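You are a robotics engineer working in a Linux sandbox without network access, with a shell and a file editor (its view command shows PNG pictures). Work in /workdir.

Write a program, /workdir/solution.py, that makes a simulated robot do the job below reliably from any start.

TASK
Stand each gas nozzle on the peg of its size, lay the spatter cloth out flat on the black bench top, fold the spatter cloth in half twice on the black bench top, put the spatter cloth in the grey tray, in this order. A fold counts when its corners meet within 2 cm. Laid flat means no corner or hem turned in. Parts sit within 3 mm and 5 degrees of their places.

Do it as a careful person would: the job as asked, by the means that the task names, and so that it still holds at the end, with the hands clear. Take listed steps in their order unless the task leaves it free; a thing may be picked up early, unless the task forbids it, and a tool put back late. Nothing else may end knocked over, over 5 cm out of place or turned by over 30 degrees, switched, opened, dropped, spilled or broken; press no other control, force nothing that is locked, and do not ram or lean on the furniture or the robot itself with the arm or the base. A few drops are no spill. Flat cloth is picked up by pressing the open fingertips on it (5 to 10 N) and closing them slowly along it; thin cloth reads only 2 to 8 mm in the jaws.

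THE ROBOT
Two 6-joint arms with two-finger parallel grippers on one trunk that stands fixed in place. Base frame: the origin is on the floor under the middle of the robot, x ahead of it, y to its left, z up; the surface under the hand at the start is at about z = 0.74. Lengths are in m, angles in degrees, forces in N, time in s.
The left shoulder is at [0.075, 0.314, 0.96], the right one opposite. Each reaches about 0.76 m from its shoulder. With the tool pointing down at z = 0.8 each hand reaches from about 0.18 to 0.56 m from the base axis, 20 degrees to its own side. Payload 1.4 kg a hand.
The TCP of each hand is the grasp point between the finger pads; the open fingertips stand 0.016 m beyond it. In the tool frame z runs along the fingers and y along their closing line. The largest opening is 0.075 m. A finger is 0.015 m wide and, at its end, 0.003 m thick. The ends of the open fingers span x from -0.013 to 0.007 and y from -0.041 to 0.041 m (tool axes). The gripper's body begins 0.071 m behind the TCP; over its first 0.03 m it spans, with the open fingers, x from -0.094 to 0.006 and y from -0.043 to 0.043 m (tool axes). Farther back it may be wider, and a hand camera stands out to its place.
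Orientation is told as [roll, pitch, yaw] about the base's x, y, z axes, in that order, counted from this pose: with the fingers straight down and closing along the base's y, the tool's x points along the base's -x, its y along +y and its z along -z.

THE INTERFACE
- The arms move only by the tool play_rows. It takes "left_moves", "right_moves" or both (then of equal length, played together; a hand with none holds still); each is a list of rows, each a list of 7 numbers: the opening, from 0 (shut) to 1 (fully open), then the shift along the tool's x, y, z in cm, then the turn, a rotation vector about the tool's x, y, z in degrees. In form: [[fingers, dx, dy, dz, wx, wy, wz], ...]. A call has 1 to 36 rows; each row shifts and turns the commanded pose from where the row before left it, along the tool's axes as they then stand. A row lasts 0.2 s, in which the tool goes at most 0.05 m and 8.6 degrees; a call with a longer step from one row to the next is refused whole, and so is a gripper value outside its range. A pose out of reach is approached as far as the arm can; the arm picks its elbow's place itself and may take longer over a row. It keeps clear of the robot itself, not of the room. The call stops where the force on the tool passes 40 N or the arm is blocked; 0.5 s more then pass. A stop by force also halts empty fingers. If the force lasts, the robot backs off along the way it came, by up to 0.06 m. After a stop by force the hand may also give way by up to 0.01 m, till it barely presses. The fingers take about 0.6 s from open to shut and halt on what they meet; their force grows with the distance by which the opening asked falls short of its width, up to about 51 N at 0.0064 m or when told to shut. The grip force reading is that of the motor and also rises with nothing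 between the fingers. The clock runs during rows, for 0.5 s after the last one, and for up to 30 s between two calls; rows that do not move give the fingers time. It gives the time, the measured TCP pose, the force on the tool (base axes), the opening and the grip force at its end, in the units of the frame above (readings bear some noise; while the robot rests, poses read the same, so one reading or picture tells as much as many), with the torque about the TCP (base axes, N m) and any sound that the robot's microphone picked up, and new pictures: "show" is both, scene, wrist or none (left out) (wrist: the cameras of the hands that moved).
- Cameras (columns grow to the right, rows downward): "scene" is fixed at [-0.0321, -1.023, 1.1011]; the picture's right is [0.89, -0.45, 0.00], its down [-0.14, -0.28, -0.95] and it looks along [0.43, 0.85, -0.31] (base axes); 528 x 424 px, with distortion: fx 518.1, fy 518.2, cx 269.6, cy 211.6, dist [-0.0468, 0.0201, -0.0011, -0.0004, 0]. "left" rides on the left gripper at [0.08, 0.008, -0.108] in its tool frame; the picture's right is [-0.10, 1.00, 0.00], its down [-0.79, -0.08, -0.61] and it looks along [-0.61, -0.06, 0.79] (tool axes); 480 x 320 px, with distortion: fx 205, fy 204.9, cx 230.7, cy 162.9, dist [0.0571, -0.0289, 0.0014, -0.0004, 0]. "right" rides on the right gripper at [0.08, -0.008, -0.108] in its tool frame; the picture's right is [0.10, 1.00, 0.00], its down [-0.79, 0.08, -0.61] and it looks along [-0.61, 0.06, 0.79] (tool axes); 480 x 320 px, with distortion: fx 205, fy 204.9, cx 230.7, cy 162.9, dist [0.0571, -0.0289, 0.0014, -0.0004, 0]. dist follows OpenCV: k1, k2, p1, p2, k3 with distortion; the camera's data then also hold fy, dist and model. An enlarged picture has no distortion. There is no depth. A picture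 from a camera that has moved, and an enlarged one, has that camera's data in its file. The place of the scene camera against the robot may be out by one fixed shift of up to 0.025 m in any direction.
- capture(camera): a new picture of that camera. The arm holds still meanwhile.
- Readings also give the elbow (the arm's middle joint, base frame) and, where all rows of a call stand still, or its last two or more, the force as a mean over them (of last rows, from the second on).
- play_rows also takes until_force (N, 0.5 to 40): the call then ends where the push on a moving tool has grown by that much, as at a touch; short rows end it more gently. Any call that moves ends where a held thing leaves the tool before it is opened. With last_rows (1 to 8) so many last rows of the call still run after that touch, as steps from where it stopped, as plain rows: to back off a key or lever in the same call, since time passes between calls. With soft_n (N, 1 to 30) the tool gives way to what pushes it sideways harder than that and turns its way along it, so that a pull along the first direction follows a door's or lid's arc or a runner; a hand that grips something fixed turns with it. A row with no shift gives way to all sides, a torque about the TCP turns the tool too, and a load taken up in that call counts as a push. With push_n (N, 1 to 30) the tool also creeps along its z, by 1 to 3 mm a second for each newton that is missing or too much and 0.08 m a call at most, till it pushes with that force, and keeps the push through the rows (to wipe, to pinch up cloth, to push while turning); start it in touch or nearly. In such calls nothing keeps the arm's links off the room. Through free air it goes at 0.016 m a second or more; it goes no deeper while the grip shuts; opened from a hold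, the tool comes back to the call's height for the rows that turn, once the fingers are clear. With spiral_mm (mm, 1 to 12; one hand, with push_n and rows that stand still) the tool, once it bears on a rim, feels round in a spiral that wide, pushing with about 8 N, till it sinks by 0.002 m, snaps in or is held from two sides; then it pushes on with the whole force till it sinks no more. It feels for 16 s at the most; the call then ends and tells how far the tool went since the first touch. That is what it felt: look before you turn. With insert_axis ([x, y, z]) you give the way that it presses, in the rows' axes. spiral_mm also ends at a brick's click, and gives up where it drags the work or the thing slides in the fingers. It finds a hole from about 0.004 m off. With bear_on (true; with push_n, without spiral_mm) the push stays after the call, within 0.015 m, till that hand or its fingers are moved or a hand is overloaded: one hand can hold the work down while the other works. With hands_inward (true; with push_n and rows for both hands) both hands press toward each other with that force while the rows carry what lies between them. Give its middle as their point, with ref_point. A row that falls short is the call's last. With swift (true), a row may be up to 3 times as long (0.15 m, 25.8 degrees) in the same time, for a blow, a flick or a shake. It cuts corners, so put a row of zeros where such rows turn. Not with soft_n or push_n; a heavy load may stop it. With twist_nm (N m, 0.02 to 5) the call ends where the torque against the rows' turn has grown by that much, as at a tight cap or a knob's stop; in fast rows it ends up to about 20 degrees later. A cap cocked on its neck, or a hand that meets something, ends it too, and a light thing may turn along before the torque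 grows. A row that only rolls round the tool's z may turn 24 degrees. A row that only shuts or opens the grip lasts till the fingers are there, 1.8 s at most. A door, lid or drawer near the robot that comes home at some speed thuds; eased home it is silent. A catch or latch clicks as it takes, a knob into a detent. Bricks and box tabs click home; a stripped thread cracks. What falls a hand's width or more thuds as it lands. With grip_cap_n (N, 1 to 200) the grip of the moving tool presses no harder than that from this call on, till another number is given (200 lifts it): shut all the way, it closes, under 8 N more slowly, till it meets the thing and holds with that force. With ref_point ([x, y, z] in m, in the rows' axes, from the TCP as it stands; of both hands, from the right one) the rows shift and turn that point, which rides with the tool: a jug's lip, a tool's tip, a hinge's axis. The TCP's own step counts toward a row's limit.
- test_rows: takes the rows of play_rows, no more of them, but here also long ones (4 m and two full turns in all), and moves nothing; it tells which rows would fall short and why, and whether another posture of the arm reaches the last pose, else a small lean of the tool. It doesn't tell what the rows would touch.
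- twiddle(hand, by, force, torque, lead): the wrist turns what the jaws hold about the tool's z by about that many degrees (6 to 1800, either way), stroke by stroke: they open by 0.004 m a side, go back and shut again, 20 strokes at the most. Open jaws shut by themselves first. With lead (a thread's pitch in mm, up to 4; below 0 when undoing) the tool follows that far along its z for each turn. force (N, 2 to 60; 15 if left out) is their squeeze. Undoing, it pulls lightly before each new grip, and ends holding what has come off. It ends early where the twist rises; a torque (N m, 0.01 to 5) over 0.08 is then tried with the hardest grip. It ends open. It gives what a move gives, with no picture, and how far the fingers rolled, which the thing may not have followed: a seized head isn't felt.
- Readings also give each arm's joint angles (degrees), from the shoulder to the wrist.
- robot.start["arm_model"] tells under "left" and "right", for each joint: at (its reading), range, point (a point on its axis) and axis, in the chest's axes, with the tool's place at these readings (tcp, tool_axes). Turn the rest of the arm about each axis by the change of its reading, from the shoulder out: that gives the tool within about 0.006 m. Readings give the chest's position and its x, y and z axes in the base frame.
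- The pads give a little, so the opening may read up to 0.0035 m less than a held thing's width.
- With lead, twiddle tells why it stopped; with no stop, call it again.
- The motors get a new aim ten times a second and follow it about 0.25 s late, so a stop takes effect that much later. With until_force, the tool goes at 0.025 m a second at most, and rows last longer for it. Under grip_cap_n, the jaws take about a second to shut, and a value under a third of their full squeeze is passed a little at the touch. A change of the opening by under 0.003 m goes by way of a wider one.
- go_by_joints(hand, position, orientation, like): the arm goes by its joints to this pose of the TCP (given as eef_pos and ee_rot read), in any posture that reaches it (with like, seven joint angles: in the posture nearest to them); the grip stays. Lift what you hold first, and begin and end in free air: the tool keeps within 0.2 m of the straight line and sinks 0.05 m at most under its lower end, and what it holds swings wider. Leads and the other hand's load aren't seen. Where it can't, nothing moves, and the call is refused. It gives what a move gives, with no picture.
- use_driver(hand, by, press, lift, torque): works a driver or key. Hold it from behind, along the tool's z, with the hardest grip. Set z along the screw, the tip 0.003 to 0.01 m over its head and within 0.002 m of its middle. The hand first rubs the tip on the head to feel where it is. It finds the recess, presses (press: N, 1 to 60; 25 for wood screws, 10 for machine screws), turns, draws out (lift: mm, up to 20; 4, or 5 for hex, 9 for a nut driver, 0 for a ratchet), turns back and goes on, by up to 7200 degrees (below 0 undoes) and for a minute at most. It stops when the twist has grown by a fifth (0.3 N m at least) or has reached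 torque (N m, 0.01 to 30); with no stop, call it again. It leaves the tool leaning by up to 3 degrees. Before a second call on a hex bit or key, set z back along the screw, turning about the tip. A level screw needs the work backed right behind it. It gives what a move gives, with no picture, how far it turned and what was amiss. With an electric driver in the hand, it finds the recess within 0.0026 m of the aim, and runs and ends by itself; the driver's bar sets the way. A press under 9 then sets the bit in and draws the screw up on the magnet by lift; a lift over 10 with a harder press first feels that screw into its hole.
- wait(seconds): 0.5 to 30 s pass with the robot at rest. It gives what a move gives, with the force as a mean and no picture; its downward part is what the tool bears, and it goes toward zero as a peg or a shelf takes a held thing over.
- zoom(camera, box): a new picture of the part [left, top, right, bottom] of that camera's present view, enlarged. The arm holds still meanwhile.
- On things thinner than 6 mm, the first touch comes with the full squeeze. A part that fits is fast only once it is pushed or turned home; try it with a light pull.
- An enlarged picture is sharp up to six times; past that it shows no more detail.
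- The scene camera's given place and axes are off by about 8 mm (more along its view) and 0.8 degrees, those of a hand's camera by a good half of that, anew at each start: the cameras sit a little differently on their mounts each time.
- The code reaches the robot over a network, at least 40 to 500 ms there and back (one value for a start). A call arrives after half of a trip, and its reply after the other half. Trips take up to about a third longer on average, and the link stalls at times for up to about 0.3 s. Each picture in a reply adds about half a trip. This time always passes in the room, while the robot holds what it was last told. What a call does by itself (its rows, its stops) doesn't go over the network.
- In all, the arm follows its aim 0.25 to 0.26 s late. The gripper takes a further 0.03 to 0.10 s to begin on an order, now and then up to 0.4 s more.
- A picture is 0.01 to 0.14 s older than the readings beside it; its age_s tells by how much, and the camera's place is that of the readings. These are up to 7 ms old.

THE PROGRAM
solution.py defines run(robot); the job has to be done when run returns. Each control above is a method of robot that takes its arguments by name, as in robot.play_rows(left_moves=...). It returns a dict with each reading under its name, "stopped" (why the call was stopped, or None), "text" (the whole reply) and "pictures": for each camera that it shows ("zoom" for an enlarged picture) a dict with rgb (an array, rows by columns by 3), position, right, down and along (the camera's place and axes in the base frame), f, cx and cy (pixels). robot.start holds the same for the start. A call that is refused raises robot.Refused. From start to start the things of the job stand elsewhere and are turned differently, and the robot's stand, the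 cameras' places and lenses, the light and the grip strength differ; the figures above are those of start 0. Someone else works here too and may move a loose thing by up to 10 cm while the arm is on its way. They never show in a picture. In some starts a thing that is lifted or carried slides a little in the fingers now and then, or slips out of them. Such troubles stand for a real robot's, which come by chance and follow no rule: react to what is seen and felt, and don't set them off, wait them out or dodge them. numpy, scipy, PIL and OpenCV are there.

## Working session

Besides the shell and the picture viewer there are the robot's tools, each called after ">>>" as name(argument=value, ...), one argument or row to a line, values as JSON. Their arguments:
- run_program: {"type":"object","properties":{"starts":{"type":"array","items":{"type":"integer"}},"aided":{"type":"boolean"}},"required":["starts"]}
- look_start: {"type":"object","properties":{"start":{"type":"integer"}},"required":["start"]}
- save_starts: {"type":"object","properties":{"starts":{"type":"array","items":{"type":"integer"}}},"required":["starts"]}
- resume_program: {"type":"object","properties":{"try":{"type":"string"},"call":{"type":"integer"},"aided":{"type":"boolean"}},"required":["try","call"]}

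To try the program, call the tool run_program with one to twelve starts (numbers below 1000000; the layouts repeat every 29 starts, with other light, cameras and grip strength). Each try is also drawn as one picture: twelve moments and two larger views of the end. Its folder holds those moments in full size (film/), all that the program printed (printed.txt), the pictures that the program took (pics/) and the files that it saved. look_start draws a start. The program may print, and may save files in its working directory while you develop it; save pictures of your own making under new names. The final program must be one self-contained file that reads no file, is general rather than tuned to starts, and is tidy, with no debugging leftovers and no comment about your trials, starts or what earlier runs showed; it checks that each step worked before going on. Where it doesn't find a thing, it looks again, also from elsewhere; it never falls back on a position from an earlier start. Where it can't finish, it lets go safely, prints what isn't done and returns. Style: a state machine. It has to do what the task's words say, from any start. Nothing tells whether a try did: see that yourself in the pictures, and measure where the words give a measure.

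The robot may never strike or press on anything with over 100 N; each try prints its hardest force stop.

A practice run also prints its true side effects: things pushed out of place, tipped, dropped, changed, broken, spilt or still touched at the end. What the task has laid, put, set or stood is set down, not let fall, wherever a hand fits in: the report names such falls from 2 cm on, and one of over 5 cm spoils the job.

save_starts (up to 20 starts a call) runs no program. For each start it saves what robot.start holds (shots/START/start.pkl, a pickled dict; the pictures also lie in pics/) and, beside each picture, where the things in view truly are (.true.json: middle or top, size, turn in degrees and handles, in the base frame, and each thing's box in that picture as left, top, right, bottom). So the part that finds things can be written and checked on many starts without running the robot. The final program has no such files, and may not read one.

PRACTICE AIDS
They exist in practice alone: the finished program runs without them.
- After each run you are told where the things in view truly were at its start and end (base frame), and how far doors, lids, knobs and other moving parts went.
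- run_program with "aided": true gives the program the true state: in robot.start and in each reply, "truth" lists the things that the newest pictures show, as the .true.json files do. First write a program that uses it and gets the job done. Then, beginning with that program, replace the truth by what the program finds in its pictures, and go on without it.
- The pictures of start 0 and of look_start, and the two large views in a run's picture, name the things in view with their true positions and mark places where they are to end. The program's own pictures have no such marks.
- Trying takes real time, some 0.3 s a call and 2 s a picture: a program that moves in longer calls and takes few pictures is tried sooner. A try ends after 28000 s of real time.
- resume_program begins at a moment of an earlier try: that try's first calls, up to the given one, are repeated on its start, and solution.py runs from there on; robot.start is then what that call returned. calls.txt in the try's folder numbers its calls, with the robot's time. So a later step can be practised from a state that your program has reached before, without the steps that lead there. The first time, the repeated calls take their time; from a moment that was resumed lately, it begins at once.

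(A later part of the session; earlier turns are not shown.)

```bash
cd /workdir; cat src/60_nozzles.py
```

```text
# ---------------------------------------------------------------- standing the nozzles

def upright_grasp(size, foot, R):
    """The TCP that holds the round foot of an upright nozzle just behind the fingertips."""
    height = nozzle_height(size) / 4 + 0.0025 + 0.005 * length(R[:2, 2])
    return foot + UP * height - R[:, 2] * (TIP - 0.006)


def lying_grasp(nozzle, forward, tilt):
    """The pose that holds a lying nozzle across its foot; the hand faces the foot or, with -1, the mouth."""
    R = pointing(heading(-forward * nozzle.axis), tilt)
    middle = nozzle.p + nozzle.axis * 0.36 * nozzle_height(nozzle.size)
    p = middle - R[:, 2] * (TIP - 0.005)
    lowest = p[2] + R[2, 2] * TIP - 0.007 * abs(R[2, 0])
    return p + UP * max(0.0, middle[2] - nozzle_radius(nozzle.size) + 0.0045 - lowest), R


def nozzle_opening(size, room):
    return 2 * (nozzle_radius(size) + room)


class NozzleWork:
    """Finds the nozzles and stands them on their pegs with one hand."""

    # along and across the strip, the hand's yaw
    LOOKS = [(-0.09, 0.15, 0), (0.07, 0.17, 60), (0.04, 0.15, -60), (-0.16, 0.26, 45),
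             (0.0, 0.33, 60), (0.0, -0.08, -50), (-0.2, 0.02, 0), (0.14, 0.0, 0), (-0.05, 0.0, 80),
             (-0.05, 0.0, -80), (-0.14, -0.16, -40), (0.15, 0.35, 30), (-0.1, 0.45, 70)]
    HOVER = 0.075
    ROOMY = 0.008

    def __init__(self, arm, strip, room):
        self.arm, self.strip, self.room = arm, strip, room
        self.loose, self.seated = {}, set()
        self.clearance = self.origin = None
        self.looks = itertools.cycle(self.LOOKS)

    # ---- looking

    def look(self, around=None, margin=0.0):
        """A picture in which the nozzles on their pegs are covered."""
        view = self.arm.look(around, margin)
        for size in self.seated:
            view.hide(nozzle_rings(size)[0] * [1.3, 1.3, 1.1] + self.strip.seat(size))
        return view

    def search(self):
        """Looks round until every nozzle is accounted for."""
        for _ in self.LOOKS:
            if len(self.loose) + len(self.seated) == len(SIZES):
                break
            x, y, yaw = next(self.looks)
            pose = self.arm.viewpoint(self.strip.point(x, y), 0.3, yaw)
            if pose is None:
                continue
            self.arm.travel(*pose, grip=1.0)
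            view = self.look()
            on_print = self.room.add(view)
            self.clearance = self.room.clearances(low_things=False)
            for place in (patch.place for patch in brown_patches(view)):
                known = any(length((place - other.centre)[:2]) < 0.02 for other in self.loose.values())
                if not known and not on_print(place) and self.clearance([place])[0] > -0.01:
                    self.enter(self.identify(place))
        self.looks = itertools.cycle(self.LOOKS) if self.loose else self.looks

    def enter(self, nozzle):
        if nozzle is None or nozzle.size in self.seated:
            return
        if nozzle.upright and length(nozzle.p - self.strip.seat(nozzle.size)) < 0.007:
            self.seated.add(nozzle.size)
            self.loose.pop(nozzle.size, None)
        else:
            self.loose[nozzle.size] = nozzle

    def identify(self, place, margin=0.04, upright=False):
        """The nozzle that an enlarged picture shows near this place, or None."""
        for margin, within in ((margin, 0.025), (0.07, 0.045), (margin + 0.01, 0.025)):
            view = self.look([at(place, BENCH + 0.02)], margin)
            patch = min(brown_patches(view), key=lambda patch: length((patch.place - place)[:2]), default=None)
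            if patch is None or length((patch.place - place)[:2]) > within:
                continue
            place = patch.place
            if patch.whole and margin < 0.07:
                floor = BENCH + PLATE[2] if self.strip.covers(place) else FLOOR
                starts = place, likeness(view, patch, 19, UP, floor)[1]
                nozzle = max((standing_nozzle(view, start, floor) for start in starts), key=lambda fit: fit.worth)
                if not (upright and nozzle.share > 0.7):
                    fallen = fallen_nozzle(view, patch, floor, self.strip.covers(place, 0.02))
                    nozzle = fallen if fallen.worth > 1.5 * nozzle.worth else nozzle
                if nozzle.fits:
                    return nozzle
        return None

    # ---- planning

    def gap(self, size, p, R, room):
        """How clear of everything but this nozzle and its peg the open gripper stays at a pose."""
        body = gripper_points(nozzle_opening(size, room))
        points = body @ R.T + p
        heights = points[:, 2] - BENCH
        gaps = [0.012, (self.clearance(points) + 0.2 * heights).min() - 0.01,
                heights[body[:, 2] < -0.05].min(),
                np.maximum(points[:, 0] - STAND[0], points[:, 2] - STAND[1]).min() + 0.008]
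        if not self.strip.covers(p + R[:, 2] * 0.01):
            beside = np.abs((points - self.strip.p) @ self.strip.R) - PLATE * [0.5, 0.5, 1]
            gaps.append(beside.max(1).min())
        rods = [(other.p, other.axis, nozzle_radius(other.size), nozzle_height(other.size))
                for other in self.loose.values() if other.size != size]
        rods += [(self.strip.seat(other), UP, nozzle_radius(other), nozzle_height(other))
                 if other in self.seated else (self.strip.seat(other), UP, other / 2000, PEG_HEIGHT)
                 for other in SIZES if other != size]
        for foot, axis, radius, height in rods:
            along = (points - foot) @ axis
            beside = np.linalg.norm(np.cross(points - foot, axis), axis=1) - radius
            gaps.append(np.max([beside, along - height, -along], axis=0).min())
        return min(gaps)

    def way_out(self, R):
        """The way in which the hand comes and goes; leant back, it has to follow its fingers."""
        return UP if R[2, 0] <= 0 else -R[:, 2]

    def reaches(self, p, R):
        return self.arm.reaches(p, R) and self.arm.reaches(p + self.way_out(R) * self.HOVER, R)

    def best_yaw(self, size, foot, tilt, room, liked):
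        """The yaw that keeps the hand clearest of other things there, with that clearance."""
        outward, options = heading(foot - self.arm.chain.shoulder), []
        for yaw in outward + np.arange(-100, 101, 10):
            R = pointing(yaw, tilt)
            gap = self.gap(size, upright_grasp(size, foot, R), R, room)
            options.append((gap - abs(yaw - liked) * 3e-5, yaw))
        for gap, yaw in sorted(options, reverse=True):
            R = pointing(yaw, tilt)
            if self.reaches(upright_grasp(size, foot, R), R):
                return gap, yaw
        return -np.inf, outward

    def plan(self, nozzle):
        """The worth of the best way to move an upright nozzle, and the hand's axes at both ends."""
        seat, plans = self.strip.seat(nozzle.size), [(-np.inf, None, None)]
        for tilt in (0, 10, 20, 28, 35, 41, 46, 49):
            put_gap, put_yaw = self.best_yaw(nozzle.size, seat, tilt, 0.005, 0)
            if put_gap > -np.inf:
                gap, yaw = self.best_yaw(nozzle.size, nozzle.p, tilt, 0.008, put_yaw)
                plans.append((min(gap, put_gap, self.ROOMY), pointing(yaw, tilt), pointing(put_yaw, tilt)))
                if plans[-1][0] >= self.ROOMY:
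                    break
        return max(plans, key=lambda plan: plan[0])

    def choose(self):
        """The largest upright nozzle that can be taken freely, else the one with the most room."""
        options = [(-np.inf, None, None, None)]
        for size in sorted(self.loose, reverse=True):
            if self.loose[size].upright:
                options.append((*self.plan(self.loose[size]), self.loose[size]))
                if options[-1][0] >= self.ROOMY:
                    break
        return max(options, key=lambda option: option[0])

    def lying_grasps(self, nozzle):
        """The gap, the hand's facing and its tilt for each grasp in reach."""
        grasps = []
        for forward, tilt in itertools.product((1, -1), (-38, -32, -20, 0, 15, 28, 36, 41, 45)):
            pose = lying_grasp(nozzle, forward, tilt)
            if self.reaches(*pose):
                grasps.append((self.gap(nozzle.size, *pose, 0.006), forward, tilt))
        return grasps

    def settings(self, nozzle, grasp, tilt):
        """Free poses with this tilt that set the held nozzle down, each with the nozzle as it then is."""
        foot, axis = grasp[1].T @ (nozzle.p - grasp[0]), grasp[1].T @ nozzle.axis
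        places = [self.strip.point(x, y) for x in (-0.04, 0.02, -0.1, 0.08) for y in (0.14, 0.2, 0.1)]
        others = [other.centre for other in self.loose.values() if other.size != nozzle.size]
        for place, yaw in itertools.product(places, (0, 60, -60, 90, -90, 30, -30)):
            R, moved = pointing(yaw, tilt), copy.copy(nozzle)
            moved.axis = R @ axis
            moved.p = at(place, FLOOR + nozzle_radius(nozzle.size) * length(moved.axis[:2]))
            p = moved.p - R @ foot
            if (all(length((other - place)[:2]) > 0.06 for other in others)
                    and self.gap(nozzle.size, p, R, 0.008) > 0.004 and self.reaches(p, R)):
                yield (p, R), moved

    def righting(self, nozzle):
        """A grasp from which one turn of the hand stands the lying nozzle up, and that pose."""
        grasps = [grasp[1:] for grasp in self.lying_grasps(nozzle) if grasp[0] > 0.002]
        needed = np.degrees(np.arccos(nozzle.axis[2]))
        for swing, (forward, tilt) in itertools.product(needed - np.arange(5, 28, 3), grasps):
            if -38 <= tilt - forward * swing <= 47:
                grasp = lying_grasp(nozzle, forward, tilt)
                for pose, _ in self.settings(nozzle, grasp, tilt - forward * swing):
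                    return forward, tilt, pose
        return None

    def shifting(self, nozzle):
        """A grasp and a pose that lay the nozzle down where it can be stood up."""
        for gap, forward, tilt in sorted(self.lying_grasps(nozzle), reverse=True):
            if gap > -0.006:
                for pose, moved in self.settings(nozzle, lying_grasp(nozzle, forward, tilt), tilt):
                    if self.righting(moved):
                        return forward, tilt, pose
        return None

    # ---- handling

    def take(self, nozzle, grasp, room):
        """Picks the nozzle up at the pose grasp(nozzle); gives its foot and axis in the tool's axes."""
        arm, size = self.arm, nozzle.size
        p, R = grasp(nozzle)
        way = self.way_out(R)
        arm.travel(p + way * self.HOVER, R, nozzle_opening(size, room) / FULL_OPENING, height=0.84)
        for height in (0.033, 0.003):
            seen = self.identify(nozzle.centre, 0.034, nozzle.upright)
            if seen is None or seen.size != size or seen.axis @ nozzle.axis < 0.88:
                del self.loose[size]
                self.enter(seen)
                raise Trouble(f'the {size} mm nozzle is not as it was seen before')
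            nozzle = seen
            p, R = grasp(nozzle)
            arm.move(p + way * height, R, step=0.012, tries=1)
        arm.move(p, R, step=0.005, within=0.002)
        self.origin = p, R = arm.pose()
        arm.set_grip(0.0)
        del self.loose[size]
        if abs(arm.width - 2 * nozzle_radius(size) + 0.0014) > (0.003 if nozzle.upright else 0.0045):
            self.release()
            raise Trouble(f'the {size} mm nozzle is not in the fingers')
        arm.move(p + way * self.HOVER, R, step=0.02, tries=1)
        return R.T @ (nozzle.p - p) * [1, 0, 1], unit(R.T @ nozzle.axis * [1, 0, 1])

    def holds(self):
        return self.arm.grip == 0 and self.arm.width > 0.008

    def check_hold(self):
        if not self.holds():
            raise Trouble('the nozzle has slipped out')

    def creep(self, shift):
        self.arm.play([[0.0, *(self.arm.reading()[1].T @ shift * 100), 0, 0, 0]])

    def release(self):
        arm = self.arm
        p, R = arm.pose()
        width = max(arm.width, 0.02)
        arm.play([[(width + more) / FULL_OPENING, *STILL] for more in (0.005, 0.012, 0.012)])
        arm.move(p + self.way_out(R) * 0.065, R, step=0.015, tries=1)

    def set_down(self, p, R):
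        """Lowers the held nozzle till the bench bears it, and lets go."""
        arm = self.arm
        arm.travel(p + UP * 0.05, R, height=0.85)
        arm.move(p + UP * 0.012, R, step=0.012, within=0.004, tries=2)
        start = arm.pose()[0][2]
        for count in range(1, 11):
            self.creep(at(0.5 * (p - arm.pose()[0]), -0.002))
            if arm.pose()[0][2] - start + 0.002 * count > 0.005:
                break
        self.release()

    def put_down(self):
        """Takes a nozzle that the hand still holds back to where it was, and lifts the hand clear."""
        if self.holds():
            self.set_down(*self.origin)
        p, R = self.arm.pose()
        if p[2] < 0.82:
            self.arm.move(at(p, 0.84), R, step=0.02, tries=1)

    def aim(self, size, foot, axis):
        """The pose that seats the held nozzle, from pictures of the peg and of the fingers."""
        view = self.arm.look()
        fit = self.strip.fit(view, (0.002, 0.008), (6, 4, 3, 2))
        change = fit.x if fit.share > 0.4 and fit.hits > 30 else np.zeros(6)
        back = turn(change[3:]).T
        top = view.p + back @ (self.strip.seat(size) + UP * PEG_HEIGHT - view.p - change[:3])
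        p, R = view.tool_p, view.tool_R
        view = self.arm.look([p + R @ (foot + axis * 0.015)], 0.028)
        held = max((Nozzle(view, size, p + R @ foot, R @ axis, [shift, shift, 0.003, swing, swing, 0.001],
                           (20, 12, 7, 4, 2.5)) for shift, swing in ((0.001, 0.03), (0.003, 0.15))),
                   key=lambda held: held.worth * (1.0 if held.axis @ R @ axis > 0.998 else 0.85))
        if held.share > 0.45:
            foot, axis = R.T @ (held.p - p), R.T @ held.axis
        R = turn(np.cross(R @ axis, back @ UP)) @ R
        return top - UP * PEG_HEIGHT - R @ foot, R

    def line_up(self, top, R):
        """Brings the nozzle just over the peg's head; the soft joints need many small steps."""
        self.arm.move(top + UP * 0.01, R, step=0.004, tries=1)
        for _ in range(12):
            gap = top - self.arm.pose()[0]
            sink = np.clip(gap[2] + 0.0035, -0.002, 0.001)
            if length(gap[:2]) < 0.0007 and sink > -0.001:
                break
            self.creep(at(np.clip(0.55 * gap, -0.002, 0.002), sink))

    def feel_round(self, top, yaw):
        """Slides the nozzle about on the peg's head till it drops."""
        arm, level = self.arm, self.arm.pose()[0][2]
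        offsets = [direction(yaw + angle) * radius for radius, step in ((0.0015, 60), (0.003, 30))
                   for angle in range(180, 540, step)]
        for offset in offsets:
            for attempt in range(3):
                gap, force = (top - arm.pose()[0])[:2] + offset, arm.value('ft_force')[2]
                if attempt and length(gap) < 0.0006:
                    break
                self.creep(at(np.clip(0.7 * gap, -0.0015, 0.0015), -0.001 * (force < 3) + 0.0007 * (force > 7)))
                if arm.pose()[0][2] < level - 0.003 or not self.holds():
                    return

    def insert(self, home, R):
        """Lowers the nozzle over the peg; tells whether it went home."""
        arm, top = self.arm, home + UP * PEG_HEIGHT
        self.line_up(top, R)
        self.check_hold()
        start = arm.pose()[0][2]
        for count in range(1, 13):
            self.creep(at(0.5 * (top - arm.pose()[0]), -0.0015))
            if arm.pose()[0][2] < top[2] - 0.007:
                break
            if arm.pose()[0][2] - start + 0.0015 * count > 0.004:
                self.feel_round(top, heading(-R[:, 0]))
                break
        for _ in range(10):
            level = arm.pose()[0][2]
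            self.creep(-UP * (0.003 if level - home[2] > 0.004 else 0.002))
            if arm.value('ft_force')[2] > 7 and level - arm.pose()[0][2] < 0.001:
                break
        self.check_hold()
        level = arm.pose()[0][2]
        self.creep(UP * 0.003)
        return level - home[2] < 0.006

    def sits(self, size, place):
        """Whether an enlarged picture shows this nozzle down on its peg."""
        nozzle = standing_nozzle(self.look([place + UP * 0.02], 0.035), place, place[2], [size])
        return nozzle.fits and length(nozzle.p - place) < 0.006

    def seat(self, nozzle, take_R, put_R):
        arm, size = self.arm, nozzle.size
        foot, axis = self.take(nozzle, lambda seen: (upright_grasp(size, seen.p, take_R), take_R), 0.008)
        home, R = self.strip.seat(size) - put_R @ foot, put_R
        self.check_hold()
        arm.travel(home + UP * 0.065, R, height=0.84)
        for ahead in (0.0, -0.002, 0.002):
            self.check_hold()
            arm.move(home + UP * (PEG_HEIGHT + 0.018), R, step=0.012, within=0.004, tries=2)
            self.check_hold()
            home, R = self.aim(size, foot, axis)
            if self.insert(home + at(direction(heading(-R[:, 0])) * ahead, 0), R):
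                break
        else:
            raise Trouble(f'the {size} mm nozzle does not go on its peg')
        p, R = arm.pose()
        self.release()
        if not self.sits(size, at(p + R @ foot, self.strip.seat(size)[2])):
            raise Trouble(f'the {size} mm nozzle is not seen on its peg')
        self.seated.add(size)

    def stand_up(self, nozzle):
        """Stands a lying nozzle on the bench, or else lays it where that can be done."""
        plan = self.righting(nozzle) or self.shifting(nozzle)
        if plan is None:
            del self.loose[nozzle.size]
            raise Trouble(f'the {nozzle.size} mm nozzle lies out of reach')
        forward, tilt, (p, R) = plan
        foot, _ = self.take(nozzle, lambda seen: lying_grasp(seen, forward, tilt), 0.006)
        self.check_hold()
        self.set_down(p, R)
        self.enter(self.identify(p + R @ foot))

    def move_one(self):
        worth, take_R, put_R, nozzle = self.choose()
        lying = [other for other in self.loose.values() if not other.upright]
        if lying and worth < 0.003:
            self.stand_up(max(lying, key=lambda other: max(self.lying_grasps(other), default=(-1,))))
        elif worth > -0.01:
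            self.seat(nozzle, take_R, put_R)
        else:
            self.loose.clear()
            raise Trouble('no nozzle can be taken')
```

```bash
cd /workdir; sed -n 330,466p src/70_cloth.py; grep -n "class Room" -A75 src/25_cloth.py
```

```text
                for arm, start, draw in zip(self.arms, starts, draws)]
        axes = [arm.tilted(end, 0) if out > 0 else pointing(0, least_tilt(end, 0))
                for arm, end in zip(self.arms, ends)]
        self.hands.slide([[(start + (end - start) * share, R) for start, end, R in zip(starts, ends, axes)]
                          for share in (0.0, 0.5, 1.0)], 0.0015, 3.0)

    def spread_out(self, outline, open_side=None):
        """Hangs the cloth by a long hem and lays it down toward the robot.

        Of a folded cloth, the hem on its open side is taken; else a hem that faces the robot.
        """
        self.choose_place()
        self.passes.append('spread')
        facing = np.array([-1.0, 0.0]) if open_side is None else open_side
        hems = [(flaw, ends) for flaw, ends in outline.whole_hems() if ends[0].ways[1] @ facing < 0.5]
        turned = outline.turned_hem()
        if hems:
            hold = self.take_hem(min(hems, key=lambda hem: hem[0])[1], self.HEM if open_side is None else self.TOP_HEM)
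        elif turned and self.seek_flaps:
            self.seek_flaps = False
            hold = self.take_turned_hem(*turned)
        else:
            hold = self.take_hem(self.widest_tips(outline), self.TIP)
        self.seek_flaps = True
        self.lay(self.DRAPE, hold)

    def lay_near_hem(self, corners):
        """Lifts the near hem, so that it falls open and draws the cloth taut, and smooths it."""
        settled = min(corner.p[0] for corner in corners[2:]) > self.near + 0.29
        way = self.NEAR_LIFT if settled or self.passes[-1:] == ['far'] else self.DRAPE
        self.passes.append('near')
        self.choose_place()
        self.smooth(self.lay(way, self.take_hem(corners[:2], self.NEAR_HEM)), -1, (0.02, 0.025))

    def lay_far_hem(self, corners):
        """Lifts the far hem a little, so that what is tucked under falls out, and smooths it."""
        self.passes.append('far')
        self.smooth(self.lay(self.FAR_LIFT, self.take_hem(corners[:1:-1], self.FAR_HEM)), 1, (0.065, 0.025))

    def draw_far_hem(self, corners):
        """Smooths the far hem where it lies."""
        self.drawn = True
        places = [corner.p for corner in corners[:1:-1]]
        self.hands.hover([(place - [0.03, 0.03 * arm.side], arm.tilted(place, 0))
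                          for arm, place in zip(self.arms, places)], 0.075, self.HEM.opening)
        lacks = np.clip(SHORT - side_lengths(corners)[[3, 1]], 0, 0.03)
        room = self.near + self.depth + 0.01 - np.array(places)[:, 0]
        self.smooth(places, 1, draws=np.clip(lacks + 0.006, 0, np.maximum(room, 0.0)))

    def wipe_corner(self, corners, k):
        """Holds the cloth down near its middle and strokes it out toward one corner."""
        self.wiped.append(k)
        arm, places = self.arms[k in (1, 2)], flat_places(corners)
        other, middle = self.other(arm), places.mean(0)
        slant = unit(places[k] - middle)
        path = middle + np.linspace(0.13, 0.28, 6)[:, None] * slant
        free = (self.room.clearances()(path) > 0.012) & (path[:, 0] > self.near - 0.02)
        path = path[:max(2, free.sum())]
        R = arm.tilted(path[-1], 0)
        self.stroke(arm, [(place, R) for place in path],
                    (middle - slant * 0.07, pointing(-90 * other.side, 28)), 0.0015, 1)

    def stroke(self, arm, path, pin, top, count):
        """Strokes along a path of (place, axes) while the other hand holds the cloth down at the pin."""
        holder = Hands(self.other(arm))
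        self.hands.hover([path[0] if each is arm else pin for each in self.arms], 0.06, 0.0)
        holder.set_down([pin], top + 0.001, 12.0)
        for _ in range(count):
            Hands(arm).slide([[goal] for goal in path], top, 2.0)
        holder.lift_off(12.0)

    @staticmethod
    def is_spread(outline, corners):
        """Whether the cloth lies open and square to the robot, whatever its hems do."""
        lacks = [LONG, SHORT] * 2 - side_lengths(corners)
        return (-0.04 < lacks.min() and lacks.max() < 0.15 and outline.area > 0.75 * LONG * SHORT
                and abs(middle_and_yaw(corners)[1]) < 30)

    def flaws(self, corners):
        """Whether the near hem, the far hem and the short sides show a turned-in part or a ridge."""
        slack = 0.002 * np.clip(len(self.passes) - 2, 0, 6)
        excess = side_lengths(corners) - [LONG, SHORT] * 2
        wrong = (excess < np.array([-0.011, -0.007] * 2) - slack) | (excess > 0.026 + slack)
        blunt = [corner.blunt > 0.014 + slack for corner in corners]
        return wrong[0] or any(blunt[:2]), wrong[2] or any(blunt[2:]), wrong[1] or wrong[3]

    def is_flat(self, corners):
        return self.passes[-1:] == ['near'] and not any(self.flaws(corners))

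    def corner_to_wipe(self, corners):
        """The number of a corner that falls well short of its place, or None."""
        gaps = np.linalg.norm(flat_places(corners) - [corner.p for corner in corners], axis=1)
        due = [k for k in range(4) if gaps[k] > 0.045 and k not in self.wiped]
        pleated = side_lengths(corners)[1::2].max() < SHORT - 0.025
        return max(due, key=gaps.item) if due and not pleated and self.passes[-1:] != ['far'] else None

    def far_hem_is_loose(self, corners):
        """Whether the near hem lies well and the far corners lie open, but not far enough out."""
        near, far, sides = self.flaws(corners)
        return (self.passes[-1:] == ['near'] and not self.drawn and not near and (far or sides)
                and max(corner.blunt for corner in corners[2:]) < 0.03)

    def far_hem_is_due(self, corners):
        near, far, _ = self.flaws(corners)
        return self.passes[-2:] == ['near'] * 2 or (self.passes[-1:] == ['near'] and (far or not near))

    # ---- the first fold

    RIDGE = 0.045  # the jaws' opening for a pinch in the middle of a side
    LAYING = [(0.12, 0.99), (0.32, 0.88), (0.56, 0.65), (0.8, 0.28), (1.0, 0.0)]

    @staticmethod
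    def middle_of(first, second, side):
        """The middle of the edge between two corners; the cloth lies on this side of it."""
        way = unit(second.p - first.p)
        return Corner((first.p + second.p) / 2, [way, across(way) * side])

    @staticmethod
    def onto_edge(edge, edges):
        along, inward = ((edges - edge.p) @ np.array(edge.ways).T).T
        inward = inward[(np.abs(along) < 0.015) & (np.abs(inward) < 0.05)]
        if len(inward) == 0:
            raise Trouble('an edge of the cloth is not where it was')
        return Corner(edge.inside(0, np.median(inward)), edge.ways)

    def measure_sides(self, corners):
        """The two corners and the middle of each hand's side, as that hand sees them."""
        sides = {self.left: (corners[0], corners[3]), self.right: (corners[1], corners[2])}
        middles = [self.middle_of(*ends, -arm.side) for arm, ends in sides.items()]
        self.hands.hover([(edge.inside(0, 0.02), arm.tilted(edge.p, heading(edge.ways[1])))
                          for arm, edge in zip(self.arms, middles)], 0.078, self.RIDGE)
        for k, (arm, ends) in enumerate(sides.items()):
            edges = cloth_edges(self.look(arm), BENCH + 0.0015)
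            sides[arm] = [end.on_outline(edges, 0.05, (0.012, 0.07)) or end for end in ends]
            middles[k] = self.onto_edge(self.middle_of(*sides[arm], -arm.side), edges)
        return sides, middles

5:class Room:
6-    """A map of what stands in the way on the bench: pale things, the tray and the strip."""
7-
8-    GRID = Grid((0.05, -0.85), (1.0, 0.95), 0.005)
9-
10-    def __init__(self, strip):
11-        self.strip, self.tray = strip, None
12-        self.pale, self.bare = np.zeros((2, *self.GRID.shape), bool)
13-
14-    def add(self, view):
15-        """Takes in a picture; gives a test of whether it shows a place as well within a pale thing."""
16-        lightness, plain = view.pale()
17-        lightness, seen = view.from_above(lightness, self.GRID, BENCH)
18-        plain = seen & (view.from_above(plain.astype(np.uint8), self.GRID, BENCH)[0] > 0)
19-        pale = (plain & (lightness > 0.5)).astype(np.uint8)
20-        things = np.zeros_like(pale)
21-        for contour in cv2.findContours(pale, cv2.RETR_EXTERNAL, cv2.CHAIN_APPROX_SIMPLE)[0]:
22-            if cv2.contourArea(contour) * self.GRID.step ** 2 > 0.003:
23-                cv2.fillConvexPoly(things, cv2.convexHull(contour), 1)
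24-        self.pale |= things > 0
25-        self.bare |= plain & (things == 0) & (np.abs(lightness) < 0.3)
26-        inner = cv2.erode(things, np.ones((5, 5)))
27-        return lambda place: map_coordinates(inner, self.GRID.cell([place]).T, order=0)[0] > 0
28-
29-    def clearances(self, low_things=True):
30-        """A function that gives the distance of points from the things; negative inside."""
31-        taken = (self.pale & ~self.bare).astype(np.uint8)
32-        taken = cv2.morphologyEx(taken, cv2.MORPH_OPEN, np.ones((3, 3)))
33-        taken = cv2.morphologyEx(taken, cv2.MORPH_CLOSE, np.ones((15, 15)))
34-        boxes = [rectangle(self.strip.p, np.degrees(self.strip.pose[2]), *PLATE[:2])]
35-        boxes += [self.tray.corners] if self.tray else []
36-        for box in boxes if low_things else []:
37-            cv2.fillConvexPoly(taken, self.GRID.cell(box)[:, ::-1].round().astype(np.int32), 1)
38-        distances = np.minimum(cv2.distanceTransform(1 - taken, cv2.DIST_L2, 5), 100)
39-        distances -= cv2.distanceTransform(taken, cv2.DIST_L2, 5)
40-        return lambda points: self.GRID.step * map_coordinates(
41-            distances, self.GRID.cell(points).T, order=1, mode='nearest')
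42-
43-
44-class Tray:
45-    """The tray as a pale square; its way is the axis that points most to the right."""
46-
47-    def __init__(self, view):
48-        lightness, plain = view.pale()
49-        votes = np.where(plain, np.clip(lightness * 4 - 0.8, -0.4, 1), 0)
50-        size, z = (TRAY_SIDE, TRAY_SIDE), BENCH + TRAY_HEIGHT
51-        grid = Grid(view.p[:2] - 0.6, view.p[:2] + 0.6, 0.008)
52-        _, place, yaw = best_box(view, votes, grid, z, size, range(-45, 45, 6))
53-        grid = Grid(place - 0.24, place + 0.24, 0.003)
54-        match, self.p, yaw = best_box(view, votes, grid, z, size, np.arange(-6, 7, 1.5) + yaw)
55-        self.yaw = wrapped(yaw, 90)
56-        self.way = -across(direction(self.yaw))
57-        self.corners = rectangle(self.p, self.yaw, *size)
58-        self.found = match > 0.6
59-
60-
61-# ---------------------------------------------------------------- the cloth in the picture
62-
63-def cloth_mask(view):
64-    """Which pixels are orange, or overexposed orange."""
65-    orange = (view.warmth > 0.14) & (view.redness > 0.28 * view.warmth) & (view.redness < 0.85 * view.warmth)
66-    mask = (orange | view.glare) & (view.hidden == 0)
67-    return cv2.morphologyEx(mask.astype(np.uint8), cv2.MORPH_OPEN, np.ones((3, 3)))
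68-
69-
70-def cloth_patches(view, z):
71-    """The contours of all large pieces of cloth in the picture."""
72-    contours, _ = cv2.findContours(cloth_mask(view), cv2.RETR_EXTERNAL, cv2.CHAIN_APPROX_NONE)
73-    least = min(0.01 * view.hidden.size, (0.04 * view.f / (view.p[2] - z)) ** 2)
74-    return [contour[:, 0] for contour in contours if cv2.contourArea(contour) > least]
75-
76-
77-def cloth_edges(view, z=BENCH + 0.002):
78-    """Points of the cloth's outline that are really seen, on a level plane."""
79-    pixels = np.vstack(cloth_patches(view, z) + [np.zeros((0, 2), int)])
80-    margin = 2 * int(2 + view.f / 80) + 1
```

```bash
cd /workdir; cat src/30_arm.py; cat dev/y30.py; cat dev/y.sh
```

```text
# ---------------------------------------------------------------- arms

class Chain:
    """The kinematics of one arm."""

    def __init__(self, model, chest):
        self.moving = [k for k, axis in enumerate(model['axis']) if length(axis) > 0.5]
        self.rest = np.radians(model['at'])[self.moving]
        self.low, self.high = np.radians(model['range'])[self.moving].T
        self.points = np.array(model['point'])[self.moving] + chest
        self.axes = np.array([unit(model['axis'][k]) for k in self.moving])
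        self.tcp = np.array(model['tcp']) + chest
        self.tool = Rotation.from_matrix(np.array(model['tool_axes']).T).as_matrix()
        self.shoulder = self.points[0]

    def forward(self, joints):
        R, t, axes, points = np.eye(3), np.zeros(3), [], []
        for axis, point, angle in zip(self.axes, self.points, joints - self.rest):
            axes.append(R @ axis)
            points.append(R @ point + t)
            step = turn(axis * angle)
            R, t = R @ step, t + R @ (point - step @ point)
        p = R @ self.tcp + t
        return p, R @ self.tool, np.vstack([np.cross(axes, p - np.array(points)).T, np.array(axes).T])

    def solve(self, p, R):
        """Joint angles for this pose and whether they reach it."""
        azimuth = heading(p - self.shoulder)
        swing = np.radians([azimuth, azimuth - heading(np.cross(R[:, 1], UP))])
        joints = np.radians([0.0, 30.0, 90.0, 50.0, 90.0, 0.0])
        joints[0] = swing[0] * self.axes[0, 2]
        joints[5] = swing[1] * self.axes[0, 2]
        previous = np.inf
        for count in range(25):
            now, axes, jacobian = self.forward(joints)
            error = np.r_[p - now, 0.2 * cv2.Rodrigues(R @ axes.T)[0].ravel()]
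            if length(error) < 5e-4 or (count > 5 and length(error) > 0.97 * previous):
                break
            previous = length(error)
            jacobian[3:] *= 0.2
            step = np.linalg.solve(jacobian.T @ jacobian + 2e-5 * np.eye(6), jacobian.T @ error)
            joints = np.clip(joints + step * min(1.0, 0.5 / np.abs(step).max()), self.low, self.high)
        return joints, length(error) < 5e-4


def tips_at(place, height, R):
    """The TCP pose that puts the fingertips this high over a place on the bench."""
    return at(place, BENCH + height) - R[:, 2] * TIP, R


def clear_of_stand(eye, place):
    """Whether the robot's stand leaves the view of this place on the bench free."""
    share = (STAND[1] - BENCH) / max(eye[2] - BENCH, 0.01)
    return place[0] + (eye[0] - place[0]) * share > STAND[0]


def least_tilt(place, yaw):
    """With the fingertips on the bench near the robot's stand, the camera clears it only tilted back."""
    behind = 0.105 * direction(yaw)[0] + 0.03 * abs(direction(yaw)[1])
    return -5 if place[0] - behind < STAND[0] + 0.005 else 0


def raised(p, z):
    """The point raised to this height, and moved ahead if the camera would meet a shoulder."""
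    return np.array([max(p[0], 0.26) if abs(p[1]) < 0.42 else p[0], p[1], z])


def rolling_axis(R):
    """The level axis about which a turn raises one fingertip against the other."""
    return unit(np.cross(R[:, 1], UP))


def row_count(shift, swing, step):
    return int(max(1, np.ceil(length(shift) / step), np.ceil(np.degrees(length(swing)) / 7.5)))


class Arm:
    """One arm with its camera. Poses are the true ones, as far as they are known."""

    SIGMA = np.r_[[0.02] * 6, [0.004] * 3, [0.025] * 3, [0.001] * 3, [0.012] * 3]
    STIFFNESS = np.array([80.0, 80.0, 80.0, 10.0, 10.0, 10.0])  # of the joints, N m per radian

    def __init__(self, link, name):
        start = link.robot.start
        self.link, self.name = link, name
        self.side = 1 if name == 'left' else -1
        self.chain = Chain(link.model[name], np.array(start['chest position']))
        self.grip = min(1.0, self.width / FULL_OPENING)
        self.offsets = np.zeros(len(self.SIGMA))  # of the joints, in base axes, in tool axes
        self.shift = np.zeros(3)  # of the fingers against the camera
        self.roll = 0.0  # at which both fingertips last bore alike
        p, R = self.reading()
        self.lens = View(link.picture(name))
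        self.mount_p, self.mount_R = R.T @ (self.lens.p - p), R.T @ self.lens.R

    def value(self, key):
        return self.link.reading[f'{self.name}_{key}']

    @property
    def width(self):
        return self.value('gripper_width')

    def reading(self):
        return np.array(self.value('eef_pos')), from_angles(*self.value('ee_rot'))

    def joints(self):
        return np.radians(self.value('joint angles'))[self.chain.moving]

    def error_basis(self, joints):
        _, R, jacobian = self.chain.forward(joints)
        return np.hstack([jacobian, np.eye(6), np.kron(np.eye(2), R)])

    def pose(self):
        p, R = self.reading()
        error = self.error_basis(self.joints()) @ self.offsets
        return p + error[:3], turn(error[3:]) @ R

    def as_read(self, p, R):
        error = self.error_basis(self.chain.solve(p, R)[0]) @ self.offsets
        return p - error[:3], turn(-error[3:]) @ R

    def reaches(self, p, R):
        """Whether the pose lies in reach with some room to every limit."""
        chain = self.chain
        joints, solved = chain.solve(np.asarray(p, float), R)
        if solved:
            joints, solved = chain.solve(*self.as_read(p, R))
        room = np.minimum(joints - chain.low, chain.high - joints).min()
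        return solved and room > np.radians(4) and joints[2] > np.radians(36)

    def tips(self):
        p, R = self.pose()
        return p + R[:, 2] * TIP

    def camera(self):
        p, R = self.pose()
        return p + R @ (self.mount_p - self.shift)

    def bodies(self):
        """Convex pieces that cover the gripper and its camera."""
        p, R = self.pose()
        wrist = np.array(list(itertools.product((-0.1, 0.11), (-0.06, 0.06), (-0.06, -0.2))))
        return [body @ R.T + p for body in gripper_bodies(self.width) + [wrist]]

    def yielding(self, force):
        """The change of the command that makes the tool press down where it stands."""
        jacobian = self.chain.forward(self.joints())[2]
        return -force * (jacobian / self.STIFFNESS) @ jacobian[2]

    def tip_moment(self):
        """The torque that tells which fingertip bears more."""
        R = self.pose()[1]
        moment = np.array(self.value('moment')) - np.cross(R[:, 2] * TIP, self.value('ft_force'))
        return float(moment @ rolling_axis(R))

    def rows(self, path, step=0.04, counts=None):
        """Rows through the poses (p, R, grip) of a path; counts fixes the rows of each leg."""
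        rows, (p, R) = [], self.reading()
        for leg, (goal_p, goal_R, grip) in enumerate(path):
            goal_p, goal_R = self.as_read(np.asarray(goal_p, float), goal_R)
            swing = turn_vector(R.T @ goal_R)
            number = counts[leg] if counts else row_count(goal_p - p, swing, step)
            for k in range(number):
                shift = (R @ turn(swing * k / number)).T @ (goal_p - p) * 100 / number
                rows.append([grip, *shift, *np.degrees(swing / number)])
            p, R = goal_p, goal_R
        return rows

    def play(self, rows, **options):
        return self.link.play({self: rows}, **options)

    def move(self, p, R=None, grip=None, step=0.04, within=0.012, tries=3):
        """Goes straight to a pose, and on until it is there; tells whether it got there."""
        R = self.pose()[1] if R is None else R
        grip = self.grip if grip is None else grip
        for _ in range(tries):
            self.play(self.rows([(p, R, grip)], step))
            now_p, now_R = self.pose()
            if length(now_p - p) < within and length(turn_vector(now_R.T @ R)) < 0.02 + 3 * within:
                return True
        return False

    def travel(self, p, R, grip=None, height=0.87):
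        """Goes to a pose in free air, by way of a safe height."""
        grip = self.grip if grip is None else grip
        for way_up in (at, raised):
            self.play(self.rows(self.path_to(p, R, grip, height, way_up), 0.045))
            if length(self.pose()[0] - p) < 0.05:
                break
        return length(self.pose()[0] - p) < 0.012 or self.move(p, R, grip, tries=2)

    def path_to(self, p, R, grip, height, way_up):
        now_p, now_R = self.pose()
        path = []
        if now_p[2] < height - 0.015:
            path.append((way_up(now_p, height), now_R, self.grip))
        if now_p[0] < 0.27 and abs(now_p[1]) < 0.3 and length((p - now_p)[:2]) > 0.1:
            path.append(([0.29, now_p[1], max(height, now_p[2])], now_R, self.grip))
        start_yaw, end_yaw = (heading(np.cross(axes[:, 1], UP)) for axes in (now_R, R))
        if abs(start_yaw - end_yaw) > 120:
            middle = at((now_p + p) / 2, max(height, (now_p[2] + p[2]) / 2))
            path.append((middle, pointing((start_yaw + end_yaw) / 2, 10), grip))
        if p[2] < height - 0.015:
            path.append((at(p, height), R, grip))
        return path + [(p, R, grip)]

    def set_grip(self, opening, **options):
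        return self.play([[opening / FULL_OPENING, 0, 0, 0, 0, 0, 0]], **options)

    def park(self):
        place = at(self.chain.shoulder + [0.17, 0.18 * self.side, 0], 0.96)
        if length(self.pose()[0] - place) > 0.03:
            self.travel(place, pointing(25 * self.side), 1.0, height=0.9)

    def leaning(self, p, R, lean):
        """The axes R leant away from the shoulder, which lengthens the reach."""
        outward = unit(at(p - self.chain.shoulder, 0))
        return turn(np.cross(outward, UP) * np.radians(lean)) @ R

    def eased(self, p, R):
        """The pose leant about its fingertips as little as the reach asks."""
        tips = p + R[:, 2] * TIP
        for lean in range(0, 61, 3):
            axes = self.leaning(tips, R, lean)
            if self.reaches(tips - axes[:, 2] * TIP, axes):
                return tips - axes[:, 2] * TIP, axes
        return p, R

    def viewpoint(self, target, distance, yaw, lowest=0.86):
        """A pose in reach from which the camera sees the target above the fingers."""
        sight = self.mount_p + self.mount_R @ unit([0.0, -0.42, 1.0]) * distance
        options = [(lean, off) for lean in (0, 8, 16, 24, 32, 40, 48, -10)
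                   for off in (0, 15, -15, 30, -30, 50, -50)]
        for lean, off in sorted(options, key=lambda o: abs(o[0]) + 0.6 * abs(o[1])):
            R = self.leaning(target, pointing(yaw + off), lean)
            p = target - R @ sight
            p = at(p, max(p[2], lowest))
            if self.reaches(p, R):
                return p, R
        return None

    def vantage(self, places, farthest):
        """The pose, no farther ahead than this, that shows these places best past the shut fingers."""
        lens = copy.copy(self.lens)
        lens.p, lens.R, lens.hidden = self.mount_p - self.shift, self.mount_R, np.zeros_like(lens.hidden)
        for body in gripper_bodies(0.0):
            lens.hide(body)
        free = cv2.distanceTransform(np.pad(1 - lens.hidden[1:-1, 1:-1], 1), cv2.DIST_L2, 5)
        points, options = np.c_[places, np.full(len(places), BENCH)], []
        for yaw, lean in itertools.product(range(-90, 91, 15), (0, 10, 20)):
            R = self.leaning(points.mean(0), pointing(yaw), lean)
            for x, y in itertools.product(np.arange(0.22, farthest, 0.04), np.arange(-0.16, 0.17, 0.04)):
                p = np.array([x, places[:, 1].mean() + y, 0.99])
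                eye = p + R @ lens.p
                room = map_coordinates(free, lens.pixels((points - p) @ R)[:, ::-1].T, order=0)
                room = np.minimum(room, 15) * clear_of_stand(eye, points.T)
                options.append((room.min() + room.mean() - 40 * np.linalg.norm(points - eye, axis=1).max(), p, R))
        for _, p, R in sorted(options, key=lambda option: -option[0]):
            if self.reaches(p, R):
                return p, R
        raise Trouble(f'the {self.name} hand finds no place to look from')

    def look_at(self, target, distance, yaw):
        pose = self.viewpoint(target, distance, yaw)
        if pose is None:
            return None
        self.travel(*pose, grip=1.0)
        return self.look()

    def tilted(self, place, yaw):
        """The least tilted axes with a level closing line for work at a place on the bench."""
        for tilt in range(least_tilt(place, yaw), 81, 4):
            R = pointing(yaw, tilt)
            if all(self.reaches(*tips_at(place, height, R)) for height in (0.0, 0.08)):
                return R
        raise Trouble(f'the {self.name} hand does not reach the cloth')

    def stretched(self, place, height, R):
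        """The pose with the fingertips over the place, leant as far as the reach asks."""
        for lean in range(0, 81, 4):
            pose = tips_at(place, height, self.leaning(at(place, 0), R, lean))
            if self.reaches(*pose):
                return pose
        raise Trouble(f'the {self.name} hand does not reach far enough')

    def reach_out(self, p, yaw, grip=1.0):
        self.travel(*self.stretched(p, p[2] - BENCH - TIP, pointing(yaw)), grip=grip)

    def look_from(self, p, yaw, grip=1.0):
        self.reach_out(p, yaw, grip)
        return self.look()

    def look(self, around=None, margin=0.0):
        """A picture, enlarged to the given points if there are any."""
        box = None
        if around is not None:
            lens = copy.copy(self.lens)
            lens.p, lens.R = self.camera(), self.pose()[1] @ self.mount_R
            pixels = np.clip(lens.pixels(around), 0, lens.size)
            pad = 2 * margin * lens.f / max(0.08, lens.local(around)[:, 2].mean())
            size = lens.size * np.clip(((np.ptp(pixels, axis=0) + pad) / lens.size).max(), 0.2, 0.9)
            corner = np.clip((pixels.min(0) + pixels.max(0) - size) / 2, 0, lens.size - size)
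            box = [int(value) for value in (*corner, *(corner + size))]
        view = View(self.link.picture(self.name, box), self.lens.cast)
        view.read_R = view.R @ self.mount_R.T
        view.read_p = view.p - view.read_R @ self.mount_p
        view.arm, view.basis, view.opening = self, self.error_basis(self.joints()), self.width
        return self.placed(view)

    def placed(self, view):
        """The view with its camera where it is now believed to have been."""
        error = view.basis @ self.offsets
        view.tool_p, view.tool_R = view.read_p + error[:3], turn(error[3:]) @ view.read_R
        view.p = view.tool_p + view.tool_R @ (self.mount_p - self.shift)
        view.R = view.tool_R @ self.mount_R
        view.hidden = np.zeros_like(view.hidden)
        for body in gripper_bodies(view.opening):
            view.hide(body @ view.tool_R.T + view.tool_p)
        return view

    def find_fingers(self, views):
        """Measures how the camera sits on its mount from views with the fingers open."""
        light = np.mean([view.light for view in views], axis=0)
        shift, share = finger_shift(views[0], light, self.mount_R.T, -self.mount_R.T @ self.mount_p,
                                    views[0].opening)
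        if share > 0.6:
            self.shift = shift
        return share > 0.6


class Link:
    """The calls to the robot and its latest readings."""

    def __init__(self, robot):
        self.robot, self.reading = robot, robot.start
        self.model = robot.start['arm_model']

    def picture(self, camera, box=None):
        if box is None:
            return self.robot.capture(camera=camera)['pictures'][camera]
        return self.robot.zoom(camera=camera, box=box)['pictures']['zoom']

    def play(self, moves, **options):
        """Plays the rows of one or both arms; tells why they were stopped, if they were."""
        for first in range(0, len(next(iter(moves.values()))), 36):
            part = {arm: [[float(value) for value in row] for row in rows[first:first + 36]]
                    for arm, rows in moves.items()}
            self.reading = self.robot.play_rows(
                **{f'{arm.name}_moves': rows for arm, rows in part.items()}, **options)
            for arm, rows in part.items():
                arm.grip = rows[-1][0]
            if self.reading['stopped']:
                return self.reading['stopped']
        return None

    def wait(self, seconds):
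        self.reading = self.robot.wait(seconds=seconds)


class Calibration:
    """Estimates the strip's place and both arms' offsets from all views of the strip."""

    LOOSENESS = np.diag(np.r_[[0.0012] * 3, [0.004] * 3] ** 2)

    def __init__(self, arms, strip):
        self.arms, self.first, self.strip = arms, strip, strip
        self.equations = []

    def add(self, view, fit):
        self.add_all([(view, fit)])

    def add_all(self, sightings):
        """Takes in fits of the strip to views that their arms have just placed."""
        self.equations += [self.equation(view, fit) for view, fit in sightings]
        sigma = np.r_[Arm.SIGMA, Arm.SIGMA, 0.05, 0.05, 0.2]
        matrix = np.diag(sigma ** -2) + sum(a.T @ w @ a for a, w, _ in self.equations)
        state = np.linalg.solve(matrix, sum(a.T @ w @ b for a, w, b in self.equations))
        for arm, offsets in zip(self.arms, state[:-3].reshape(2, -1)):
            arm.offsets = offsets
        self.strip = Strip(*(self.first.pose + state[-3:]))

    def equation(self, view, fit):
        arm, count = view.arm, len(Arm.SIGMA)
        to_tool = lever(view.tool_p - view.p)
        from_tool = np.linalg.inv(to_tool)
        information = from_tool.T @ fit.information @ from_tool
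        information = np.linalg.solve(np.eye(6) + information @ self.LOOSENESS, information)
        sliding = lever(view.tool_p - self.strip.p)[:, [0, 1, 5]]
        row = np.zeros((6, 2 * count + 3))
        row[:, count * self.arms.index(arm):][:, :count] = view.basis
        row[:, -3:] = -sliding
        seen = (to_tool @ fit.x + view.basis @ arm.offsets
                - sliding @ (self.strip.pose - self.first.pose))
        return row, information, seen
exec(open('/workdir/dev/yj.py').read())
def go(y):
    J = setup(y, False)
    wrap(ClothWork, 'imbalance', lambda w, r, *a: PW.append(f'i{None if r is None else mm(r)}'))
    J.rules[J.spread_out] = (3, J.check_flat); J.rules[J.check_flat] = (11, J.check_flat)
    J.rules[J.fold_first] = (4, J.check_flat); J.rules[J.unfold] = (1, J.check_flat); J.rules[J.wipe] = (5, J.check_quartered)
    J.run(J.survey)
#!/bin/bash
# y.sh experiment.py : lib + hook + ylib + experiment
cd /workdir; python - <<P > /tmp/model.py
import pickle; print('MODEL =',repr(pickle.load(open('shots/0/start.pkl','rb'))['arm_model']))
P
cat src/[1-9]*.py dev/hook.py /tmp/model.py dev/ylib.py $1 > solution.py; python -m py_compile solution.py
```

```bash
cd /workdir; cp -r src /tmp/src_c20; grep -n "def lengthways" -B2 -A32 src/25_cloth.py; cat dev/y31.py; sed -n 1,30p dev/top.py; cat src/10_head.py | head -60
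```

```text
207-        return cv2.approxPolyDP(self.hull.astype(np.float32), 0.012, True)[:, 0].astype(float)
208-
209:    def lengthways(self, yaw):
210-        """The heading of the outline's longer axis, as near as may be to this yaw."""
211-        _, size, angle = cv2.minAreaRect(self.hull.astype(np.float32))
212-        return yaw + wrapped(angle + 90 * (size[1] > size[0]) - yaw, 180)
213-
214-    def corners(self, yaw=0.0):
215-        """Near left, near right, far right and far left corner as seen along about this yaw."""
216-        middle, size, angle = cv2.minAreaRect(self.hull.astype(np.float32))
217-        quarters = round((yaw - angle) / 90)
218-        box = rectangle(middle, angle + 90 * quarters, *(size[::-1] if quarters % 2 else size))
219-        corners = []
220-        for k, (sideways, lengthways) in enumerate([(1, 3), (0, 2), (3, 1), (2, 0)]):
221-            guess = Corner(box[k], [unit(box[sideways] - box[k]), unit(box[lengthways] - box[k])])
222-            corner = guess.on_outline(self.edges, 0.07, (0.025, 0.09))
223-            if corner is None:
224-                gaps = np.linalg.norm(self.hull - guess.p, axis=1)
225-                guess.p, guess.blunt = self.hull[gaps.argmin()], float(gaps.min())
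226-            corners.append(corner or guess)
227-        return corners
228-
229-    def vertex_pairs(self, least, most):
230-        """Pairs of the outline's vertices so far apart, as corners of a hem that would join them."""
231-        polygon, middle = self.polygon(), self.hull.mean(0)
232-        for first, second in itertools.combinations(polygon, 2):
233-            if least < length(second - first) < most:
234-                way = unit(second - first)
235-                inward = across(way) * np.sign(across(way) @ (middle - first))
236-                yield Corner(first, [way, inward]), Corner(second, [-way, inward])
237-
238-    def whole_hems(self):
239-        """The long hems that lie out with both their corners, each with a measure of its flaws."""
240-        hems = []
241-        for guesses in self.vertex_pairs(LONG - 0.07, LONG + 0.04):
exec(open('/workdir/dev/yj.py').read())
exec(open('/workdir/dev/v31.py').read())
def go(y):
    J = setup(y)
    J.cloth = w = ClothWork(y.L, y.R, y.room)
    k = K('start'); J.lie = (k[:, :2].mean(0) + 0, 0)
    w.find_tray(); t = w.room.tray
    J.lie = (k[:, :2].mean(0) - direction(t.yaw + 90) * 0.11, t.yaw + 90); J.done = 3
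    J.look_at_packet()
    both('q', g2(K('q')))
    variant(w, J.corners, lambda tag: (y.R.look(), both(tag, g2(K(tag), t.yaw + 90), m1(y.R.width))))
# top.py out cols run=#n,n ... : rectified views with true corners
import sys; exec(open('/workdir/dev/lib.py').read())
import re
class Fake:
    def __init__(s, P): s.P = P; s.start = dict(START0, **P[0]['state']); s.start['arm_model'] = START0['arm_model']
def rig(run):
    P = pickle.load(open(f'/workdir/runs/{run}/log.pkl', 'rb')); k = int(run.split('start')[-1])
    cal = glob.glob(f'/workdir/runs/{run}/cal.pkl') or sorted(glob.glob(f'/workdir/runs/*_start{k}/cal.pkl'))
    cal = pickle.load(open(cal[-1], 'rb')); link = Link(Fake(P)); arms = {}
    for h, off, sh in (('left', cal[0], cal[1]), ('right', cal[2], cal[3])):
        p = next(p for p in P if p['cam'] == h and p['box'] is None); link.reading = p['state']; link.picture = lambda *a, p=p: p
        arms[h] = Arm(link, h); arms[h].offsets, arms[h].shift = off, sh
    def view(p):
        link.reading = p['state']; link.picture = lambda *a: p
        return arms[p['cam']].look()
    return P, view, arms, Strip(*cal[4])
def truth(P, n):
    for p in sorted(P, key=lambda p: abs(p['n'] - n + .1)):
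        for t in p['truth'] or []:
            if 'own_corners' in t: return np.array(t['own_corners'])
if __name__ == '__main__':
    ims = []
    for a in sys.argv[3:]:
        run, sel = a.split('='); P, view, _, _ = rig(run)
        for p in P:
            if p['n'] in map(int, sel[1:].split(',')) and p['cam'] != 'scene':
                v = view(p); K = truth(P, p['n']); y0 = round(K[1, 1] - .23, 2)
                g = Grid((.26, y0), (.68, y0 + .3), .001); im, seen = v.from_above(v.rgb, g, .745); im = im.copy(); im[~seen] //= 4
                for x in np.arange(.3, .68, .05): im[int(g.cell([[x, 0]])[0][0]), ::4] = 255
                for i, q in enumerate(K): cv2.circle(im, tuple(g.cell(q[None, :2])[0][::-1].round().astype(int).tolist()), 3, [(255,0,0),(0,255,0),(0,255,255),(255,0,255)][i], -1)
"""Stand the gas nozzles on their pegs, lay the spatter cloth flat, fold it twice
and put it in the grey tray.

Everything is found with the hand cameras. The bolted peg strip serves as the
target that tells how far each hand really lies from its readings. The job is a
state machine (class Job); each state checks its result and names the next one.
"""
import collections
import copy
import itertools

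import cv2
import numpy as np
from scipy.ndimage import map_coordinates
from scipy.spatial.transform import Rotation

BENCH = 0.74
FLOOR = BENCH - 0.0025  # the bench top for cameras set by the strip, which stands a little above it
STAND = (0.165, 0.85)  # the front edge of the robot's own table: x, z
UP = np.array([0.0, 0.0, 1.0])
FULL_OPENING = 0.075
TIP = 0.016  # how far the fingertips stand beyond the TCP

PLATE = np.array([0.351, 0.0727, 0.011])  # length, width, thickness of the peg strip
PEG_HEIGHT = 0.015
SIZES = (10, 13, 16, 19, 22, 25)
PEG_X = {size: (i - 2.5) * 0.053 - 0.0028 for i, size in enumerate(SIZES)}

LONG, SHORT = 0.44, 0.35  # the sides of the cloth
TRAY_SIDE, TRAY_HEIGHT = 0.28, 0.035


class Trouble(Exception):
    """A step did not work; the state machine decides what to try next."""


# ---------------------------------------------------------------- geometry

def turn(vector):
    return cv2.Rodrigues(np.asarray(vector, float))[0]


def turn_vector(matrix):
    return Rotation.from_matrix(matrix).as_rotvec()


def from_angles(roll, pitch, yaw):
    matrix = Rotation.from_euler('xyz', [roll, pitch, yaw], degrees=True).as_matrix()
    return matrix @ np.diag([-1.0, 1.0, -1.0])


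def pointing(yaw, tilt=0.0):
    """Tool axes with a level closing line and the fingers tilted forward."""
    return from_angles(0.0, -tilt, yaw)


def length(vector):
    return float(np.linalg.norm(vector))
```

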